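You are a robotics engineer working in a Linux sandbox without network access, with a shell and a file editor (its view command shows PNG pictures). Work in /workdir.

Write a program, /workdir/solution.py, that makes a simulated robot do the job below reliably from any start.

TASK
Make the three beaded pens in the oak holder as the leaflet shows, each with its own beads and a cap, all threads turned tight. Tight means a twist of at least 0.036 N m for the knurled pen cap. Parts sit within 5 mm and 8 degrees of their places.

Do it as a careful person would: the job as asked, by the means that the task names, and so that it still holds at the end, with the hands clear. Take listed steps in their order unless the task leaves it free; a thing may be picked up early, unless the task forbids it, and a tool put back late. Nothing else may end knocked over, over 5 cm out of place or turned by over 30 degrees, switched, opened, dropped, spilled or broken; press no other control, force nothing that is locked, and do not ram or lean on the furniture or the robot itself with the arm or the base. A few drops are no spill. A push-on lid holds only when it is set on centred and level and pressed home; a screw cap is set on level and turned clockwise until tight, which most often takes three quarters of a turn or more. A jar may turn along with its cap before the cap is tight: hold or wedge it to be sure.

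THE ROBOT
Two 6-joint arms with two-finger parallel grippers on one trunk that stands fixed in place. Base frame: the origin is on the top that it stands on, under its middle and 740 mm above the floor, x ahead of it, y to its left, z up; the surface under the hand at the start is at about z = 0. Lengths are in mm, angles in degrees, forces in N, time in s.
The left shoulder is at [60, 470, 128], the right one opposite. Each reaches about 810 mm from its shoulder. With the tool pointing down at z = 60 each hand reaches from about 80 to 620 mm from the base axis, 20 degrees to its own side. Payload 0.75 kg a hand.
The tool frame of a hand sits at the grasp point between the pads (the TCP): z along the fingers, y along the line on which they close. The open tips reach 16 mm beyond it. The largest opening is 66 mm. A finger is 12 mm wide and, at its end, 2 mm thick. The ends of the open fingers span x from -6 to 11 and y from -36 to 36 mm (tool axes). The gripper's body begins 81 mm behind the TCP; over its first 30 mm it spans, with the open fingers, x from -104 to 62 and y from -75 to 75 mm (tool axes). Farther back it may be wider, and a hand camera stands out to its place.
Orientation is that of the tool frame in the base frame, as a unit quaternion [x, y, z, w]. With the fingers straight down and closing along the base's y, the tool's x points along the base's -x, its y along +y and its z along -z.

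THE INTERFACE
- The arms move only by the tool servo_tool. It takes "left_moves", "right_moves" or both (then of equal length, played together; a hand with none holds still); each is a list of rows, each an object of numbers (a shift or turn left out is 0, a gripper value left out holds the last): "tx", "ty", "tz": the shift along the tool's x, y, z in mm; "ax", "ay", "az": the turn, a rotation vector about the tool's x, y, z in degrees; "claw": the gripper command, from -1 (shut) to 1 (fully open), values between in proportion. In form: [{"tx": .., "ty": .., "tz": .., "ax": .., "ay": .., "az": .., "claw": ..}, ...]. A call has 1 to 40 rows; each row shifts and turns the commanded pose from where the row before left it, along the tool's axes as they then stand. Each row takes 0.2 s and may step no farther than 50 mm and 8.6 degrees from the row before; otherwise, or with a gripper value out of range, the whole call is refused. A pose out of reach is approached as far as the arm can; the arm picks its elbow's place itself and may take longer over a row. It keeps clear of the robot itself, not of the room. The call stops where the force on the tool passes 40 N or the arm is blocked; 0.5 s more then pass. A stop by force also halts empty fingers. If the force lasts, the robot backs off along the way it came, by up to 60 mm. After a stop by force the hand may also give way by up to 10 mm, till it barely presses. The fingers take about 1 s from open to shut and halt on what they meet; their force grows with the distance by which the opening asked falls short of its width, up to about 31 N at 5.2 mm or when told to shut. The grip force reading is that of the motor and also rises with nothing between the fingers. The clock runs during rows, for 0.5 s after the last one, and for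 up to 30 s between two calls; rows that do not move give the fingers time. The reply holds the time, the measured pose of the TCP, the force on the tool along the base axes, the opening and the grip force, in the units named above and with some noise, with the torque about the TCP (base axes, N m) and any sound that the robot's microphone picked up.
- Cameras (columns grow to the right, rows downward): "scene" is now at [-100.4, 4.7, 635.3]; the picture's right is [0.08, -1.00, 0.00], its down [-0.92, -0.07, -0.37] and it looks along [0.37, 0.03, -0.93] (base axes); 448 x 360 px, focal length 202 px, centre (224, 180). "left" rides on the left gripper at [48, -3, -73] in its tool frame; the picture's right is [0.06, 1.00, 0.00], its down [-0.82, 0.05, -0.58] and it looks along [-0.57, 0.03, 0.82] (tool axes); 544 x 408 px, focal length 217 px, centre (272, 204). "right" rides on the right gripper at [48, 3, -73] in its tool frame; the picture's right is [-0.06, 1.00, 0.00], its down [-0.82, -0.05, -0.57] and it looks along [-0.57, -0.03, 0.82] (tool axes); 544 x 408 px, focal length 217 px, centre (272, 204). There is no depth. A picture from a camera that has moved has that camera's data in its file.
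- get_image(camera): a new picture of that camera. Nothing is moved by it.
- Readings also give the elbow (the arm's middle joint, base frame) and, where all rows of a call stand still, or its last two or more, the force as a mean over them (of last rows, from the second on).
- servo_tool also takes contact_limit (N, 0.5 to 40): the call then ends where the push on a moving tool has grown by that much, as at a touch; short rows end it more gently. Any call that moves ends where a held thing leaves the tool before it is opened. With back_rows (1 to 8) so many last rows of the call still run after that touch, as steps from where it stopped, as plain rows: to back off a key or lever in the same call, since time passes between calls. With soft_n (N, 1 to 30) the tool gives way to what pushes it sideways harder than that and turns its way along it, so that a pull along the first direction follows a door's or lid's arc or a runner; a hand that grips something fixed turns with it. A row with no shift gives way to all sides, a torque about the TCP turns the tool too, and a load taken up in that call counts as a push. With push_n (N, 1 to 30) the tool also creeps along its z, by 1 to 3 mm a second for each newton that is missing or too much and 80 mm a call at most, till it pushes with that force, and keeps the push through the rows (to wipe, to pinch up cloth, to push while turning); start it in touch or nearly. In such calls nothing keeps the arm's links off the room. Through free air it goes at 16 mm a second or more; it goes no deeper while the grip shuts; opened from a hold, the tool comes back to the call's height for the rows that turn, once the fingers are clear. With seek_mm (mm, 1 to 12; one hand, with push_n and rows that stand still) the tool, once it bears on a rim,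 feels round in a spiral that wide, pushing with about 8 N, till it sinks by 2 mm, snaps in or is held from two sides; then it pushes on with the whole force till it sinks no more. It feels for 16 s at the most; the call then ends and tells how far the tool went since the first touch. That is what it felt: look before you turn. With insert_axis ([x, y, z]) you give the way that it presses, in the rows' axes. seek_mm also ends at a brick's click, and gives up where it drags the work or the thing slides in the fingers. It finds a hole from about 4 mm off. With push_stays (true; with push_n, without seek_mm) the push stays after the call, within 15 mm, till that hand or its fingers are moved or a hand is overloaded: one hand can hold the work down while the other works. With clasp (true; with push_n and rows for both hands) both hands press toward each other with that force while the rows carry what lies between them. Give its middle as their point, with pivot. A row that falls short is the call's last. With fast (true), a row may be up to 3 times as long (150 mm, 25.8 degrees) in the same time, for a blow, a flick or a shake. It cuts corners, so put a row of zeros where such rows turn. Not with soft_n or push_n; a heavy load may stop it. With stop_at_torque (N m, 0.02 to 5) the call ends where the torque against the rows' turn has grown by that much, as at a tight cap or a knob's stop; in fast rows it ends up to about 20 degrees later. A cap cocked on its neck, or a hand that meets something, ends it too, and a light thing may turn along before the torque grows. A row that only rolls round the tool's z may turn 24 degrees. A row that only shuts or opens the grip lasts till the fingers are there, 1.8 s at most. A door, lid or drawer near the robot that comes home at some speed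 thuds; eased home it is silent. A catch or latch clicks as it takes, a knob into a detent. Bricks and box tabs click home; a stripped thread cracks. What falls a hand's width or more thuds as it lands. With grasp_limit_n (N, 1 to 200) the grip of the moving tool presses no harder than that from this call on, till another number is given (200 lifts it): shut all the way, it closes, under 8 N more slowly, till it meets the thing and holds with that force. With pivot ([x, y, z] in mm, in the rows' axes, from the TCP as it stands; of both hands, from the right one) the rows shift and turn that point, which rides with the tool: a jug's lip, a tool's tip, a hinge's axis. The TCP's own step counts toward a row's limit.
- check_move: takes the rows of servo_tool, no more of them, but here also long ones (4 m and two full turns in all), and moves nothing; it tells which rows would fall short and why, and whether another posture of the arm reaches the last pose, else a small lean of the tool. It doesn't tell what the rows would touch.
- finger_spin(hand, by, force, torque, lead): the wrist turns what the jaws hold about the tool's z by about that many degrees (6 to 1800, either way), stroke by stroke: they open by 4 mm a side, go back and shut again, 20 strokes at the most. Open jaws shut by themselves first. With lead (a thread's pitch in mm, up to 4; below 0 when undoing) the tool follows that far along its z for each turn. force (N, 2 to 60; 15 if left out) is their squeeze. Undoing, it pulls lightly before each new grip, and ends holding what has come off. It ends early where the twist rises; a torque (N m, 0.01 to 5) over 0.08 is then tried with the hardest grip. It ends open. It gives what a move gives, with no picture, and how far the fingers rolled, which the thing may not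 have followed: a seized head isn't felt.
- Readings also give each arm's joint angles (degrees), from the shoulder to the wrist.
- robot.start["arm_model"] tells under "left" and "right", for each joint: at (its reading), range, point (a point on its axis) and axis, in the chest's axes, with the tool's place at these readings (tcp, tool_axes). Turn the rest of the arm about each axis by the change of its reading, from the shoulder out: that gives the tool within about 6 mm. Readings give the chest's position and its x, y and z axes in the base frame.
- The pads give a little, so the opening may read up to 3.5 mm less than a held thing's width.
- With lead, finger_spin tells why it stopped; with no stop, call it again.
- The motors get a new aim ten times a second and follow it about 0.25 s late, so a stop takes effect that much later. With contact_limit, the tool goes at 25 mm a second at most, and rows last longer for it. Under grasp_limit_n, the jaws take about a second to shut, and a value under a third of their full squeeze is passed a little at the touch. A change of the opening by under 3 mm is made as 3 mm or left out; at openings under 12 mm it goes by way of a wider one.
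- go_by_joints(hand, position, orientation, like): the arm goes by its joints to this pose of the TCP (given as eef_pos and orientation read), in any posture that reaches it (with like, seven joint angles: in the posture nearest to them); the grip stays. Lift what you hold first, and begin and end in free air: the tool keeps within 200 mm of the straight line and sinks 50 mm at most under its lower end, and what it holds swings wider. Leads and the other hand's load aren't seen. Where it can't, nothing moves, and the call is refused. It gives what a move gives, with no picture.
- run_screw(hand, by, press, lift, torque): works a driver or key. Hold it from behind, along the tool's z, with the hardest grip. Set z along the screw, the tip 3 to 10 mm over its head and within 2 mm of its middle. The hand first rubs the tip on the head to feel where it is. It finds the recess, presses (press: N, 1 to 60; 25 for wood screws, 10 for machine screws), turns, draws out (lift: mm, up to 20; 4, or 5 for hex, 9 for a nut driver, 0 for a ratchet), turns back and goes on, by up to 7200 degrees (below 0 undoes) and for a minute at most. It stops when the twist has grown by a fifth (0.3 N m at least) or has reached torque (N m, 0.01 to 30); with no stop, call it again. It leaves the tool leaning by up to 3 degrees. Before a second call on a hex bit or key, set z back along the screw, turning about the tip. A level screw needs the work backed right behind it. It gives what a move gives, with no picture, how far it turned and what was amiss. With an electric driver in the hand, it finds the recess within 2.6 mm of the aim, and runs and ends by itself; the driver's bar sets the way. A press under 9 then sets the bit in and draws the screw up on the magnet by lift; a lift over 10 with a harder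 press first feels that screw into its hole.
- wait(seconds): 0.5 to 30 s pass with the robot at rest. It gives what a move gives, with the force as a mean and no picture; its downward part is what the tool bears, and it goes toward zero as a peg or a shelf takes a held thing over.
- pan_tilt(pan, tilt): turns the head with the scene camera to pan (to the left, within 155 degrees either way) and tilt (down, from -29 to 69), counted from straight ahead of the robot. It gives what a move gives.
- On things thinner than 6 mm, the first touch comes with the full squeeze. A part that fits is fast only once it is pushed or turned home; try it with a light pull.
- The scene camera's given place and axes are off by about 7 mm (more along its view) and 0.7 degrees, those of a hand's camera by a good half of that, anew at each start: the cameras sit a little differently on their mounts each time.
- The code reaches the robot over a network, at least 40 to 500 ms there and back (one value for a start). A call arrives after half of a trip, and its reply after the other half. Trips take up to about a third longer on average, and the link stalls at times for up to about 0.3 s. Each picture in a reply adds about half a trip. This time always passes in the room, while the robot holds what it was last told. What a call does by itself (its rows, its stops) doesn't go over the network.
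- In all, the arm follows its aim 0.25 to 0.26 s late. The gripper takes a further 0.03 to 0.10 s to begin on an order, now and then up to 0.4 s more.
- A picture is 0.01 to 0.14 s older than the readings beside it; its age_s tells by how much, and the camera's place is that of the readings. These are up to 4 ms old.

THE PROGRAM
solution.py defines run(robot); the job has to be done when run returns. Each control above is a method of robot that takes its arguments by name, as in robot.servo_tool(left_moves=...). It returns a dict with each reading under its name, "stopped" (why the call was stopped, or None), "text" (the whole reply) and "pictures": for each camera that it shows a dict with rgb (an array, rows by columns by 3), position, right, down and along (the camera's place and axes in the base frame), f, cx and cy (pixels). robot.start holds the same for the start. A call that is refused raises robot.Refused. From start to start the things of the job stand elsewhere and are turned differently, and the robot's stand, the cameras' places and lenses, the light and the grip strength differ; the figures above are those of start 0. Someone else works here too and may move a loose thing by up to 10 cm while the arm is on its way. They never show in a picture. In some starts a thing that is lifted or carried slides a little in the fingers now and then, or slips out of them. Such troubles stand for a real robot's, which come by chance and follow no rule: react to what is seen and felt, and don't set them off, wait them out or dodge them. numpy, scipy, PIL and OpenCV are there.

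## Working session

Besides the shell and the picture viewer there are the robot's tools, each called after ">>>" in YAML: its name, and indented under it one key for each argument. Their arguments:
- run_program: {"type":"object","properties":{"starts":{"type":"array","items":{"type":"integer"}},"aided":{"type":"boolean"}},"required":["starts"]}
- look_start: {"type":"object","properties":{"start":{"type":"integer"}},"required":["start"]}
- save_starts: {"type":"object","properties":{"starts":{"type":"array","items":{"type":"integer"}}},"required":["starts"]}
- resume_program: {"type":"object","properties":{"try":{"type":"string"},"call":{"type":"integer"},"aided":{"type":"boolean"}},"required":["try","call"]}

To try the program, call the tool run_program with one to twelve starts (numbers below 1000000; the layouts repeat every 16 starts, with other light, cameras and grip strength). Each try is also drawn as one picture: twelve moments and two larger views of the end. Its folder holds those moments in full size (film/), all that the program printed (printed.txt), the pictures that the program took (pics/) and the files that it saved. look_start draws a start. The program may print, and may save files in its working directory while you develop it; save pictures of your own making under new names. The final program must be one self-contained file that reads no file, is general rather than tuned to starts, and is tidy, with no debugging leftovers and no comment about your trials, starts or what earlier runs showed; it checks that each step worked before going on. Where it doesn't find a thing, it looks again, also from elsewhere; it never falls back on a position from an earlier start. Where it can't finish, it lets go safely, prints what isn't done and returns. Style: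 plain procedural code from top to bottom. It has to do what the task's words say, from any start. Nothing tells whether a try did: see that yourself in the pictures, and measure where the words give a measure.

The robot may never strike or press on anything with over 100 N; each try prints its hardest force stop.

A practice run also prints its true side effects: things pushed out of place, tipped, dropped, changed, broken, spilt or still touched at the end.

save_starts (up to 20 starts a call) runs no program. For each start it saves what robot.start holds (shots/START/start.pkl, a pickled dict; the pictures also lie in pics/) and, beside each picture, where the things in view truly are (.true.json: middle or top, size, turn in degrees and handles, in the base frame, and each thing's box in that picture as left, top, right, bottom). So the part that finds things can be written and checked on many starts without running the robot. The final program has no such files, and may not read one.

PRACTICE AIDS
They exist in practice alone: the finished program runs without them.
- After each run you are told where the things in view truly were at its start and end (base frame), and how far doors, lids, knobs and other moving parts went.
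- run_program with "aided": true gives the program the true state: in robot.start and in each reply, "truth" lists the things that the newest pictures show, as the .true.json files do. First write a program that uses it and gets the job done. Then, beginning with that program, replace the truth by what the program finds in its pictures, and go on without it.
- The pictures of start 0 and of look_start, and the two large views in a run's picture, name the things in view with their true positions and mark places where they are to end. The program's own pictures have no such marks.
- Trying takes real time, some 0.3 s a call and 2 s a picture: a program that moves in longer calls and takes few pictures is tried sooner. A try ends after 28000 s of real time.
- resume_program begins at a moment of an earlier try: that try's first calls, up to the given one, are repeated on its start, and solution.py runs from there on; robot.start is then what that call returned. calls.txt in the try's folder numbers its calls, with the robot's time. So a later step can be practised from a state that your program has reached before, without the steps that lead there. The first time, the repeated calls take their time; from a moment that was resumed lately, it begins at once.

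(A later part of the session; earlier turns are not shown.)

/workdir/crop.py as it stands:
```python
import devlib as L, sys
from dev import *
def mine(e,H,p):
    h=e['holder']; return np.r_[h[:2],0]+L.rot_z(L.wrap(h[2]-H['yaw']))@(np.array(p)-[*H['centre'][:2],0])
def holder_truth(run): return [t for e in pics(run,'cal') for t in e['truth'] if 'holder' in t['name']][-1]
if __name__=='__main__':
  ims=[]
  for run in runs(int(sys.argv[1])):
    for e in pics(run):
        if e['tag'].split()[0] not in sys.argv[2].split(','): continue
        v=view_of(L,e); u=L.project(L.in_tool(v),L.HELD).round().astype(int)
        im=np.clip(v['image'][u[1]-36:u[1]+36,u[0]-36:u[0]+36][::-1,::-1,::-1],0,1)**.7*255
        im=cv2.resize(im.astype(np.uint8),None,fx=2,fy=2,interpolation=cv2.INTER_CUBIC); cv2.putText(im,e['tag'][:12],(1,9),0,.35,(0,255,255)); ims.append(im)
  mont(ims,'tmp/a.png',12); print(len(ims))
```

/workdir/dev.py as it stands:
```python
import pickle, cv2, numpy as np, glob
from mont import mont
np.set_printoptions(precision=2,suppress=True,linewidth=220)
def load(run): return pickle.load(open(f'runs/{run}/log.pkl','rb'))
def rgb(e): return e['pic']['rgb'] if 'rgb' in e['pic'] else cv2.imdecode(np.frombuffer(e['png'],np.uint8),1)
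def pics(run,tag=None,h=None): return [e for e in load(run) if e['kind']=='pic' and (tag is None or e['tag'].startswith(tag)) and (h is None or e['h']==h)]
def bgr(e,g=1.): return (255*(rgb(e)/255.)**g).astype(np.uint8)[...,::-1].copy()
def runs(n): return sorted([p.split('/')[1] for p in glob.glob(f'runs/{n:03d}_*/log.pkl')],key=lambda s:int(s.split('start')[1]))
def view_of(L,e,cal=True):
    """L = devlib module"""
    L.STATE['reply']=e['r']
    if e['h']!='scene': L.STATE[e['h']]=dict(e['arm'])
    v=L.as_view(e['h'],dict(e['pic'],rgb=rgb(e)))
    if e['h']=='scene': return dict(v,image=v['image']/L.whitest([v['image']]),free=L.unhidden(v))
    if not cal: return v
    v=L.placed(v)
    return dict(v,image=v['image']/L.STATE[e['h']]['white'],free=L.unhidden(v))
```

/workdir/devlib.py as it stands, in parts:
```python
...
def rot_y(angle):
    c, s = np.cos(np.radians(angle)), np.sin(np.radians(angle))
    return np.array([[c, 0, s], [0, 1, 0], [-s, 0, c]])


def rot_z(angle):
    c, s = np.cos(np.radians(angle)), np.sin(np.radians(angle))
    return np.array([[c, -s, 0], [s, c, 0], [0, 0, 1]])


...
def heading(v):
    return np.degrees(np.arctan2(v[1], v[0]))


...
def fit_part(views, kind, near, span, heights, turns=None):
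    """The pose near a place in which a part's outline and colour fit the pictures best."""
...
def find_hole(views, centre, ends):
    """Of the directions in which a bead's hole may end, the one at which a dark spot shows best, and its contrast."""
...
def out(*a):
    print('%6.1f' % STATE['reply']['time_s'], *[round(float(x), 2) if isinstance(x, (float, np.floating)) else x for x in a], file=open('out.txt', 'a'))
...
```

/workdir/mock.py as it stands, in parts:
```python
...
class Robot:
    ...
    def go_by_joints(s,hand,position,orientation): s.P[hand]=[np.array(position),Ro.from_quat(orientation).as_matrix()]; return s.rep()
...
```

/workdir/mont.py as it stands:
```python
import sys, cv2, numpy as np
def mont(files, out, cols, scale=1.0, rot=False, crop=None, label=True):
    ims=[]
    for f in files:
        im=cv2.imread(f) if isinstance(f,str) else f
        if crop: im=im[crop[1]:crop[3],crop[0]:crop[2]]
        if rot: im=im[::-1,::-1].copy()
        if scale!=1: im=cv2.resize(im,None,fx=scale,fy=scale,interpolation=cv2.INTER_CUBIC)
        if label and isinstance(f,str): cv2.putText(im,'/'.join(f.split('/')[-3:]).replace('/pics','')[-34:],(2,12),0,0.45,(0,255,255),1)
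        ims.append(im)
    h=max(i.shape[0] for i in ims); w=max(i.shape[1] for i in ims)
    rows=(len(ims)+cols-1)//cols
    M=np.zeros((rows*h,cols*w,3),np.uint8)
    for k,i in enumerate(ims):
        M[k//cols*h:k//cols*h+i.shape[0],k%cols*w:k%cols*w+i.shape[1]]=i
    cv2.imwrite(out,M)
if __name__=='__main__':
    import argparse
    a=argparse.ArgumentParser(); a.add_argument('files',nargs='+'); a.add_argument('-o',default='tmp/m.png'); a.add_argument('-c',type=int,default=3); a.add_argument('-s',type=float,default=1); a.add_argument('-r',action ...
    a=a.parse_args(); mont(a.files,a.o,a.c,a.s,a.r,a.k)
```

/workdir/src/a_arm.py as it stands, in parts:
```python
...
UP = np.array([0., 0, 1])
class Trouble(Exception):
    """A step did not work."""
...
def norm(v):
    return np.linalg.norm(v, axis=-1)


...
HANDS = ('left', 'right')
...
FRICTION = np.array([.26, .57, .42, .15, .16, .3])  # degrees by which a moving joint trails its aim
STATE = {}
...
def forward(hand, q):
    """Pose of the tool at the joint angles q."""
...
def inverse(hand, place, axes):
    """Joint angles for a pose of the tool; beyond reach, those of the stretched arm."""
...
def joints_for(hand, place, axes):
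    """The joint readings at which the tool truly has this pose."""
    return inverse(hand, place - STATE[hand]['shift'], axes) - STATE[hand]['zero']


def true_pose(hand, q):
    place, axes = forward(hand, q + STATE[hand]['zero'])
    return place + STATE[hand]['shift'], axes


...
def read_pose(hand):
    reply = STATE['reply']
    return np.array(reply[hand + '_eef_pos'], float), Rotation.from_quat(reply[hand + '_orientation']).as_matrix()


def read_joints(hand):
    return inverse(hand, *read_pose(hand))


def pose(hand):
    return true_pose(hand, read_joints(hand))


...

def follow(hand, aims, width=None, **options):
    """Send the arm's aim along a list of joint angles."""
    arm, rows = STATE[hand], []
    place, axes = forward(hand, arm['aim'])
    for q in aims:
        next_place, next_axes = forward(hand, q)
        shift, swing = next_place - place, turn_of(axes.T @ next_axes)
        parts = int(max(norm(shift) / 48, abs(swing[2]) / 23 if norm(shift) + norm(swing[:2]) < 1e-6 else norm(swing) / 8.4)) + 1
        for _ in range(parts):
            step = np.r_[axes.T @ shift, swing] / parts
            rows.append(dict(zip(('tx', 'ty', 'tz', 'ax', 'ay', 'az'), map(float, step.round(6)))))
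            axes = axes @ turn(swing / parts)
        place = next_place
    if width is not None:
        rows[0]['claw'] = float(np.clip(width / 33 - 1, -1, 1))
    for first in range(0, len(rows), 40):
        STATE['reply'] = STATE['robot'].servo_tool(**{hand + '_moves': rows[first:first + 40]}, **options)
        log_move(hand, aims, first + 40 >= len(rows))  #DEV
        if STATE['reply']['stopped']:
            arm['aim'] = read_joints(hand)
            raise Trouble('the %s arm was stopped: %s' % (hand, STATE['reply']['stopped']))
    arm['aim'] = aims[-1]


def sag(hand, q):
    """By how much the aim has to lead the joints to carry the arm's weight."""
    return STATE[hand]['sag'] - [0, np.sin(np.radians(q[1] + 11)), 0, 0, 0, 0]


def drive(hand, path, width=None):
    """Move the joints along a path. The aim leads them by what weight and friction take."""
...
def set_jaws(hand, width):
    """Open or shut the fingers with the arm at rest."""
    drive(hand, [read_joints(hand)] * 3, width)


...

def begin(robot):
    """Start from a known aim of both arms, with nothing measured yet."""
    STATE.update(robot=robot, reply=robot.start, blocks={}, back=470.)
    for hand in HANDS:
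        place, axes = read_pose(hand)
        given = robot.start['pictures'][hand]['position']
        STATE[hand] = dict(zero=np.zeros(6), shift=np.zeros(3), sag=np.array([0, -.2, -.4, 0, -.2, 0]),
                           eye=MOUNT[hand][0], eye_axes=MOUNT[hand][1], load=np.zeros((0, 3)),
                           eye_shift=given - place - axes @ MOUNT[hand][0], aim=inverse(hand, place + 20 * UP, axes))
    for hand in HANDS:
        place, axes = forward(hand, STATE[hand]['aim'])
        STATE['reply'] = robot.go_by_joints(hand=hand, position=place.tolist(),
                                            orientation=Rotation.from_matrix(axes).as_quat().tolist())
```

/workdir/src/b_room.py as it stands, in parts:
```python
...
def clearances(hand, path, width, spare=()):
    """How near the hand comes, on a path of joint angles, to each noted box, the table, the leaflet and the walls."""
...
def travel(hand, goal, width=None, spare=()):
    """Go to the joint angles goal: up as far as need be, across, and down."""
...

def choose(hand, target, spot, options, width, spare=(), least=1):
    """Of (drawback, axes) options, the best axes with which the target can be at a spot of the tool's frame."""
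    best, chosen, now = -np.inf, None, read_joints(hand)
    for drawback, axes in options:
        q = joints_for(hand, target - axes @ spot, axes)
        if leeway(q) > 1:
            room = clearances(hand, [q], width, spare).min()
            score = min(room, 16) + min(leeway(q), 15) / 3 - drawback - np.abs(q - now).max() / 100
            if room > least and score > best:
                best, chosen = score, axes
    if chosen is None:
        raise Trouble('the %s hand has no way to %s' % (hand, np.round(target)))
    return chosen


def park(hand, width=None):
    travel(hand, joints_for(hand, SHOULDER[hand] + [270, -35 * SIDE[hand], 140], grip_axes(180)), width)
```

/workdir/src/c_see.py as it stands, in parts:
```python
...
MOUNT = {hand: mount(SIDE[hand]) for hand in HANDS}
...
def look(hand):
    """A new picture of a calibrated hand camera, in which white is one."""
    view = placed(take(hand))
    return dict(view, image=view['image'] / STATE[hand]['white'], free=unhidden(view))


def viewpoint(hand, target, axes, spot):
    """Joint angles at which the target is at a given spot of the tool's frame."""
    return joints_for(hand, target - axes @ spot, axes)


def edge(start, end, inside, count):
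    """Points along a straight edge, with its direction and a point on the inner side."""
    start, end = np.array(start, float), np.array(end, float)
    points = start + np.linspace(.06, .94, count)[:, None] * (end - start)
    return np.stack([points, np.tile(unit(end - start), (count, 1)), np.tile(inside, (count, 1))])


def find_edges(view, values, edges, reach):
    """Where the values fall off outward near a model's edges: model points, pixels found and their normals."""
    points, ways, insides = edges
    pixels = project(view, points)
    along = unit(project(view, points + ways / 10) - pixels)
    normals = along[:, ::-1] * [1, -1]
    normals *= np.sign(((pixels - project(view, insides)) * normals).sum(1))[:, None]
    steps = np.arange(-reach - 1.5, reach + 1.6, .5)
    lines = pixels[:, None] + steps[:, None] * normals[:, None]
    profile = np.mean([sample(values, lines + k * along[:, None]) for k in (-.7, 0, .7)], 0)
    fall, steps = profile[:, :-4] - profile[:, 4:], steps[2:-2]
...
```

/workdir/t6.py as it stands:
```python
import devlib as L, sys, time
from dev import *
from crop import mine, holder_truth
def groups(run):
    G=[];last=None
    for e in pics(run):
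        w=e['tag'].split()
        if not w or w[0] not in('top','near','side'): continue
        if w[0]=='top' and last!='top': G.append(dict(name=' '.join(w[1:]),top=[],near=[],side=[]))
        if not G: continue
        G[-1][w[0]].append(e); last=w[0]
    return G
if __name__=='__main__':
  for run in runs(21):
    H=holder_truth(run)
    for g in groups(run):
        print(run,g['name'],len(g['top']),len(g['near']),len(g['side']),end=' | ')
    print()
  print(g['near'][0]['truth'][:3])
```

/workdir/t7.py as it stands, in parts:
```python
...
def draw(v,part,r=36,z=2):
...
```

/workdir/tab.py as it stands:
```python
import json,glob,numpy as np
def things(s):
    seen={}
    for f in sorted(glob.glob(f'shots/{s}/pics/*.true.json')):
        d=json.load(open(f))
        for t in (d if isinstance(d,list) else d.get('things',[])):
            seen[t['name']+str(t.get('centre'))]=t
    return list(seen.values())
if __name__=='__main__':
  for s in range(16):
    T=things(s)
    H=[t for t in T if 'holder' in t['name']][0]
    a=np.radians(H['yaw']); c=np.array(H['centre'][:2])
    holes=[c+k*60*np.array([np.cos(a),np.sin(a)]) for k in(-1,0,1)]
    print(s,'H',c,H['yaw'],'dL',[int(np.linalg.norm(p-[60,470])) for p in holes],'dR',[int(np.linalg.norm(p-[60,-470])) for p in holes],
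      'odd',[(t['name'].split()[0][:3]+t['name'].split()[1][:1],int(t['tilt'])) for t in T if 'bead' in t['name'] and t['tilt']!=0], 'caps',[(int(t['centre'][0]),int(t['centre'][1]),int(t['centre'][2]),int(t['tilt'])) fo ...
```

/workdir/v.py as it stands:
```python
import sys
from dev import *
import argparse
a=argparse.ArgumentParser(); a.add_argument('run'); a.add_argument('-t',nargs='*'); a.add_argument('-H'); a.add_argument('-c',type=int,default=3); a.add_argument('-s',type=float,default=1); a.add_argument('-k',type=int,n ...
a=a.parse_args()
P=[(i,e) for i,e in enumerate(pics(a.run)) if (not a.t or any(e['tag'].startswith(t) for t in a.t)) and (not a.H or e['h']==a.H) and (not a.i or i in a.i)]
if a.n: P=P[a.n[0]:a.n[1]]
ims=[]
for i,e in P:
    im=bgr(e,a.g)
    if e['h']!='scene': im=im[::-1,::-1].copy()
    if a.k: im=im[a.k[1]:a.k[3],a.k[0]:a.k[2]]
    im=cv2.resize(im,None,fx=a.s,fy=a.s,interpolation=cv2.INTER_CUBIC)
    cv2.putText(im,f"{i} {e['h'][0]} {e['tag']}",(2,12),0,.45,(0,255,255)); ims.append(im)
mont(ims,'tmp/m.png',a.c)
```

```bash
cd /workdir && cat > t8.py <<'E'
import devlib as L, sys, time
from dev import *
from crop import mine, holder_truth
from t6 import groups
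from t7 import draw
ENDS=np.array([L.rot_z(a)@L.rot_y(t)[:,2] for t in range(0,91,4) for a in np.arange(0,360,360/max(1,int(90*np.sin(np.radians(t)))))])
ims=[];rng=np.random.default_rng(0);up=[]
for run in runs(20)+runs(21):
    H=holder_truth(run)
    for g in groups(run):
        if not g['near']: continue
        kind='cap' if 'cap' in g['name'] else g['name'].split()[0]
        if kind=='cap': continue
        V=[view_of(L,e) for e in g['top']]; N=view_of(L,g['near'][0]); S=[view_of(L,e) for e in g['side']]
        T=[t for t in g['near'][0]['truth'] if t['name']==g['name']]
        if not T: continue
        t=T[0]; p=mine(g['near'][0],H,t['centre'])
        part=L.fit_part(V,kind,p+rng.uniform(-4,4,3),8,[8,12,16,20])
        h,c=L.find_hole(V,part['centre'],ENDS); tl=np.degrees(np.arccos(h[2]))
        if t['tilt'] in(0,180): up.append((kind,round(tl),round(float(c),2)))
        if S:
            p2=L.fit_part(V+S,kind,part['centre'],3,part['centre'][2]+np.arange(-4,5,2))
            h2,c2=L.find_hole(V+S,p2['centre'],ENDS); p2['hole']=h2
            print(run,kind,t['tilt'],t['yaw'],'top',round(tl),round(c,2),'side',round(np.degrees(np.arccos(h2[2]))),round(L.heading(h2)),round(c2,2),(part['centre']-p).round(1),(p2['centre']-p).round(1),p2['axes'][:,2].round(1))
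            ims+=[draw(v,p2) for v in [V[0]]+S]
for k in sorted({u[0] for u in up}): print(k,[u[1:] for u in up if u[0]==k])
mont(ims,'tmp/a.png',12)
E
python t8.py
```

```text
020_start8 white 0 -7.0 top 0 0.91 side 4 180 0.75 [-0.4 -0.3  2.2] [-0.4 -0.3  0.8] [0. 0. 1.]
020_start8 red 90 89.0 top 52 0.09 side 88 -170 0.37 [ 0.6 -1.5  8.6] [ 1.2 -0.9  1.4] [1.  0.1 0. ]
020_start8 black 0 -2.0 top 8 0.73 side 0 0 0.73 [-0.2 -0.7  5.2] [-0.7 -0.4  1. ] [0. 0. 1.]
020_start8 blue 90 -90.0 top 52 0.04 side 72 -68 0.06 [-0.1 -0.9 13.4] [-0.6 -0.2  6.2] [0. 0. 1.]
020_start8 purple 140 -143.0 top 40 0.71 side 36 35 0.65 [-0.8 -0.4 -4.2] [-0.3 -0.6  0. ] [0. 0. 1.]
020_start12 white 90 92.0 top 16 0.03 side 52 51 0.08 [0.  0.  7.8] [ 0.9  0.6 12.2] [0. 0. 1.]
021_start1 black 0 -100.0 top 12 0.55 side 0 0 0.6 [-0.4 -0.1  2.2] [-0.5 -0.   0.8] [0. 0. 1.]
021_start3 black 0 -30.0 top 36 0.4 side 4 0 0.34 [ 1.5  2.7 -5.8] [ 1.2  0.7 -0.8] [0. 0. 1.]
021_start5 yellow 90 152.0 top 72 0.0 side 88 0 0.36 [ 0.  -1.4 -3. ] [-0.1 -1.2 -2.4] [0. 0. 1.]
021_start5 black 0 -123.0 top 4 0.44 side 4 0 0.55 [-0.8 -0.3  2.2] [-1.   0.3 -1. ] [0. 0. 1.]
021_start6 red 90 -85.0 top 72 0.01 side 84 8 0.2 [-3.4  0.4 -1.2] [-3.4  0.4 -1.8] [1.  0.1 0. ]
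021_start6 black 0 28.0 top 8 0.52 side 4 120 0.56 [-2.6 -1.8  0.8] [-2.6 -0.9 -0.8] [0. 0. 1.]
021_start7 yellow 90 74.0 top 72 0.0 side 88 -16 0.2 [-0.2 -0.6 -2. ] [-0.2 -0.7 -0.6] [0. 0. 1.]
021_start7 red 90 -92.0 top 52 0.02 side 88 178 0.57 [ 0.1 -0.9 -1.6] [-0.1 -0.6 -0.6] [ 1. -0.  0.]
021_start7 black 0 -173.0 top 8 0.49 side 8 120 0.55 [-0.6 -0.8  4.8] [-0.3 -0.7  0.4] [0. 0. 1.]
021_start13 purple 120 18.0 top 56 0.31 side 60 154 0.43 [-1.2 -0.2 -1.6] [-1.2 -0.3 -0.8] [0. 0. 1.]
021_start13 white 90 -65.0 top 24 0.01 side 88 -158 0.59 [-2.7 -1.3 -1.2] [-2.7 -1.2 -2. ] [0. 0. 1.]
021_start13 yellow 90 -7.0 top 68 0.0 side 88 -89 0.41 [-1.5 -0.9  0.2] [-1.5 -0.4 -0. ] [0. 0. 1.]
021_start13 black 0 -118.0 top 4 0.59 side 0 0 0.67 [-3.1  0.6 -0.4] [-3.   0.7 -0.8] [0. 0. 1.]
021_start15 orange 90 103.0 top 64 0.01 side 88 16 0.42 [ 0.8 -0.3 -2.2] [ 0.7 -0.5 -1.2] [1.  0.2 0. ]
021_start15 black 180 80.0 top 8 0.35 side 0 0 0.42 [0.5 1.6 1.6] [0.3 1.2 0.6] [0. 0. 1.]
black [(8, 0.73), (12, 0.55), (36, 0.4), (4, 0.44), (8, 0.52), (8, 0.49), (4, 0.59), (8, 0.35)]
blue [(4, 0.7), (4, 0.77), (4, 0.61), (4, 0.66), (4, 0.61), (4, 0.61), (4, 0.66), (0, 0.73)]
green [(4, 0.81), (8, 0.67), (0, 0.72), (4, 0.52), (0, 0.5), (8, 0.42), (4, 0.64), (4, 0.64)]
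orange [(4, 0.76), (12, 0.59), (4, 0.64), (4, 0.59), (0, 0.73), (8, 0.56), (4, 0.6), (0, 0.63)]
pink [(0, 0.89), (8, 0.77), (0, 0.8), (4, 0.58), (4, 0.62), (0, 0.67), (4, 0.68), (4, 0.62), (0, 0.74)]
purple [(0, 0.71), (4, 0.75), (4, 0.68), (4, 0.71), (4, 0.6), (8, 0.56), (4, 0.84)]
red [(20, 0.71), (0, 0.72), (0, 0.46), (4, 0.58), (4, 0.59), (4, 0.6)]
white [(0, 0.91), (0, 0.75), (0, 0.73), (0, 0.78), (0, 0.73), (0, 0.74), (4, 0.79)]
yellow [(0, 0.93), (0, 0.82), (0, 0.81), (0, 0.69), (4, 0.58), (0, 0.8)]
```

```bash
cd /workdir && python - <<'E'
from tab import things
for s in (0,1,5):
    for t in things(s):
        if not t['name'].endswith('bead') and 'cap' not in t['name'] and not t['name'].endswith('pen blank'): print(s,{k:v for k,v in t.items() if k!='box'})
E
python v.py 021_start1 -t "side black" "top blue" -c 2 -g .8
```

```text
0 {'name': 'oak pen holder', 'centre': [284.0, -17.0, 23.0], 'size': [190.0, 70.0, 45.0], 'yaw': -175.0, 'tilt': 0, 'foot_top_z': [0.0, 45.0]}
0 {'name': 'bead board', 'centre': [305.0, -224.0, 7.0], 'size': [220.0, 260.0, 14.0], 'yaw': -90.0, 'tilt': 0, 'foot_top_z': [0.0, 14.0]}
0 {'name': 'pen blank board', 'centre': [307.0, 289.0, 23.0], 'size': [220.0, 260.0, 46.0], 'yaw': -94.0, 'tilt': 0, 'foot_top_z': [0.0, 46.0]}
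1 {'name': 'oak pen holder', 'centre': [346.0, 15.0, 23.0], 'size': [190.0, 70.0, 45.0], 'yaw': 55.0, 'tilt': 0, 'foot_top_z': [0.0, 45.0]}
1 {'name': 'pen blank board', 'centre': [319.0, 273.0, 23.0], 'size': [220.0, 260.0, 46.0], 'yaw': -94.0, 'tilt': 0, 'foot_top_z': [0.0, 46.0]}
5 {'name': 'oak pen holder', 'centre': [333.0, -11.0, 23.0], 'size': [190.0, 70.0, 45.0], 'yaw': -41.0, 'tilt': 0, 'foot_top_z': [0.0, 45.0]}
5 {'name': 'bead board', 'centre': [345.0, -280.0, 7.0], 'size': [220.0, 260.0, 14.0], 'yaw': -90.0, 'tilt': 0, 'foot_top_z': [0.0, 14.0]}
```

View /workdir/tmp/m.png

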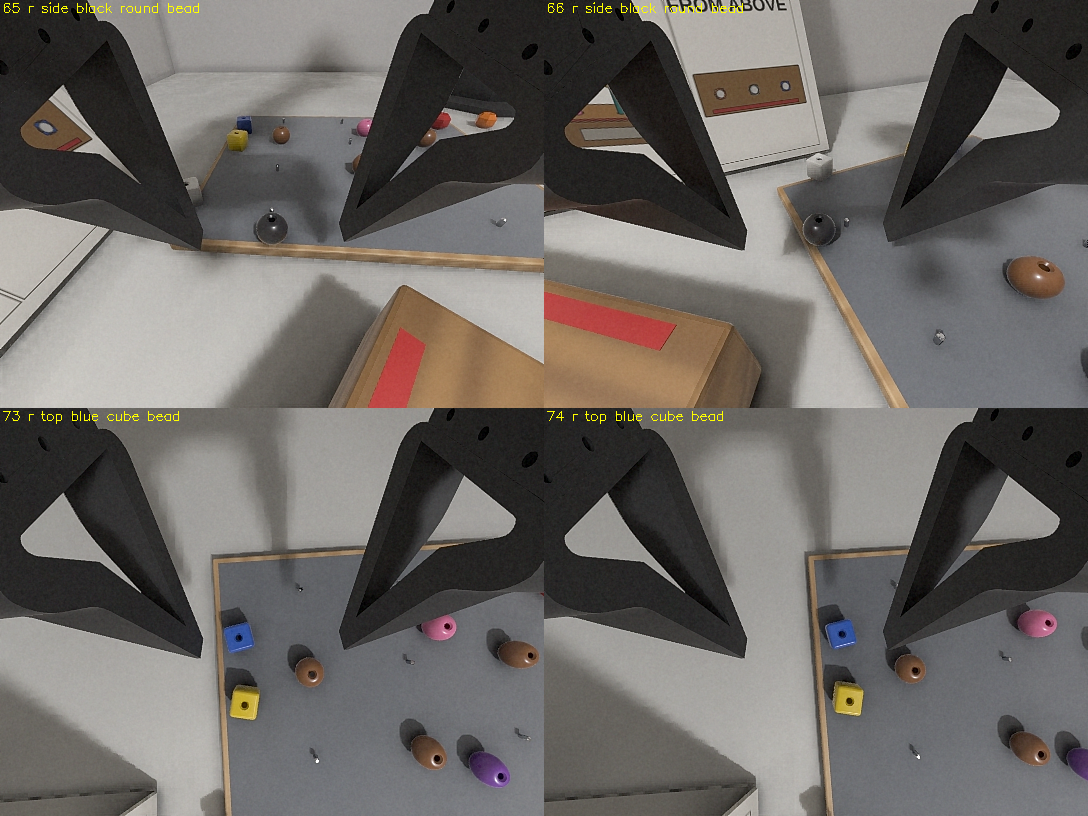

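```bash
cd /workdir && python - <<'E'
import re
s=open('src/a_arm.py').read()
s=s.replace('''def follow(hand, aims, width=None, **options):
    """Send the arm's aim along a list of joint angles."""''','''def reset_aim(hand, aim):
    """Give the arm a known aim, from which later rows count."""
    place, axes = forward(hand, aim)
    STATE['reply'] = STATE['robot'].go_by_joints(hand=hand, position=place.tolist(), like=list(STATE['reply'][hand + '_joint angles']),
                                                 orientation=Rotation.from_matrix(axes).as_quat().tolist())
    STATE[hand]['aim'] = aim


def follow(hand, aims, width=None):
    """Send the arm's aim along a list of joint angles."""''')
s=s.replace("rows[first:first + 40]}, **options)","rows[first:first + 40]})")
s=s.replace('''STATE['reply']['stopped']))
    arm['aim'] = aims[-1]''','''STATE['reply']['stopped']))
        if 'out of reach' in STATE['reply']['text']:
            reset_aim(hand, read_joints(hand) + sag(hand, read_joints(hand)))
            raise Trouble('the %s arm fell short of its aim' % hand)
    arm['aim'] = aims[-1]''')
s=s.replace('''    drive(hand, [read_joints(hand)] * 3, width)
''','''    drive(hand, [read_joints(hand)] * 4, width)


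def arrive(hand, goal, run_up, tolerance):
    """Come to joint angles precisely: always by the same run-up, each time with a better aim."""
    start = goal + run_up
    aim = goal + sag(hand, goal) - FRICTION * np.clip(run_up / .4, -1, 1)
    for attempt in range(9):
        back = STATE[hand]['aim'] if attempt else start + sag(hand, start)
        top = start + sag(hand, start)
        follow(hand, [(back + top) / 2, top, top] + [top + (aim - top) * t for t in (.35, .7, 1)])
        miss = pose(hand)[0] - true_pose(hand, goal)[0]
        if norm(miss[:2]) < tolerance and abs(miss[2]) < 1.3:
            break
        aim = aim + np.clip(goal - read_joints(hand), -.6, .6) * (.9 if norm(miss) > 1.5 else .5)
    out('arrive', attempt + 1, miss)  #DEV
    if norm(miss) > 4:
        raise Trouble('the %s hand does not get to its place' % hand)
''')
a=s.index("def begin(robot)")
s=s[:a]+'''def begin(robot):
    """Start from a known aim of both arms, with nothing measured yet."""
    STATE.update(robot=robot, reply=robot.start, blocks={}, back=470., chance=np.random.default_rng(0))
    for hand in HANDS:
        place, axes = read_pose(hand)
        STATE[hand] = dict(zero=np.zeros(6), shift=np.zeros(3), sag=np.array([0, -.2, -.4, 0, -.2, 0]),
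                           eye=MOUNT[hand][0], eye_axes=MOUNT[hand][1], load=np.zeros((0, 3)),
                           eye_shift=robot.start['pictures'][hand]['position'] - place - axes @ MOUNT[hand][0])
    for hand in HANDS:
        place, axes = read_pose(hand)
        reset_aim(hand, inverse(hand, place + 20 * UP, axes))

'''
open('src/a_arm.py','w').write(s)

s=open('src/b_room.py').read()
a=s.index("def choose("); b=s.index("def park(")
s=s[:a]+'''def viewpoint(hand, target, axes, spot):
    """Joint angles at which the target is at a given spot of the tool's frame."""
    return joints_for(hand, target - axes @ spot, axes)


def choose(hand, target, spots, options, width, spare=(), least=1):
    """Of (drawback, axes) options, the best axes with which the target can be at each of some spots of the tool's frame."""
    best, chosen, now = -np.inf, None, read_joints(hand)
    for drawback, axes in options:
        postures = [viewpoint(hand, target, axes, spot) for spot in spots]
        slack = min(map(leeway, postures))
        if slack > 2.5 and np.ptp(postures, axis=0).max() < 60:
            room = clearances(hand, postures, width, spare).min()
            score = min(room, 16) + min(slack, 15) / 3 - drawback - np.abs(postures[0] - now).max() / 100 + STATE['chance'].random()
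            if room > least and score > best:
                best, chosen = score, axes
    if chosen is None:
        raise Trouble('the %s hand has no way to %s' % (hand, np.round(target)))
    return chosen


'''+s[b:]
open('src/b_room.py','w').write(s)
s=open('src/c_see.py').read()
a=s.index("def viewpoint("); b=s.index("def edge(")
s=s[:a]+'''def look_at(hand, target, axes, spot, width=None):
    """A picture with the target at a given spot of the tool's frame."""
    travel(hand, viewpoint(hand, target, axes, spot), width)
    return look(hand)


'''+s[b:]
open('src/c_see.py','w').write(s)
E
python - <<'E'
import pickle
s=pickle.load(open('/workdir/shots/0/start.pkl','rb')); print([k for k in s], s['left_joint angles'], type(s['pictures']['left']['position']))
E
```

```text
['stopped', 'text', 'time_s', 'left_eef_pos', 'left_orientation', 'left_ft_force', 'left_torque', 'left_opening', 'left_grip_force', 'left_joint angles', 'left_elbow', 'right_eef_pos', 'right_orientation', 'right_ft_force', 'right_torque', 'right_opening', 'right_grip_force', 'right_joint angles', 'right_elbow', 'chest position', 'chest axes', 'head pan, tilt', 'pictures', 'arm_model'] [52.1, 18.0, 0.0, 65.8, 0.0, 97.4, 51.8] <class 'numpy.ndarray'>
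```

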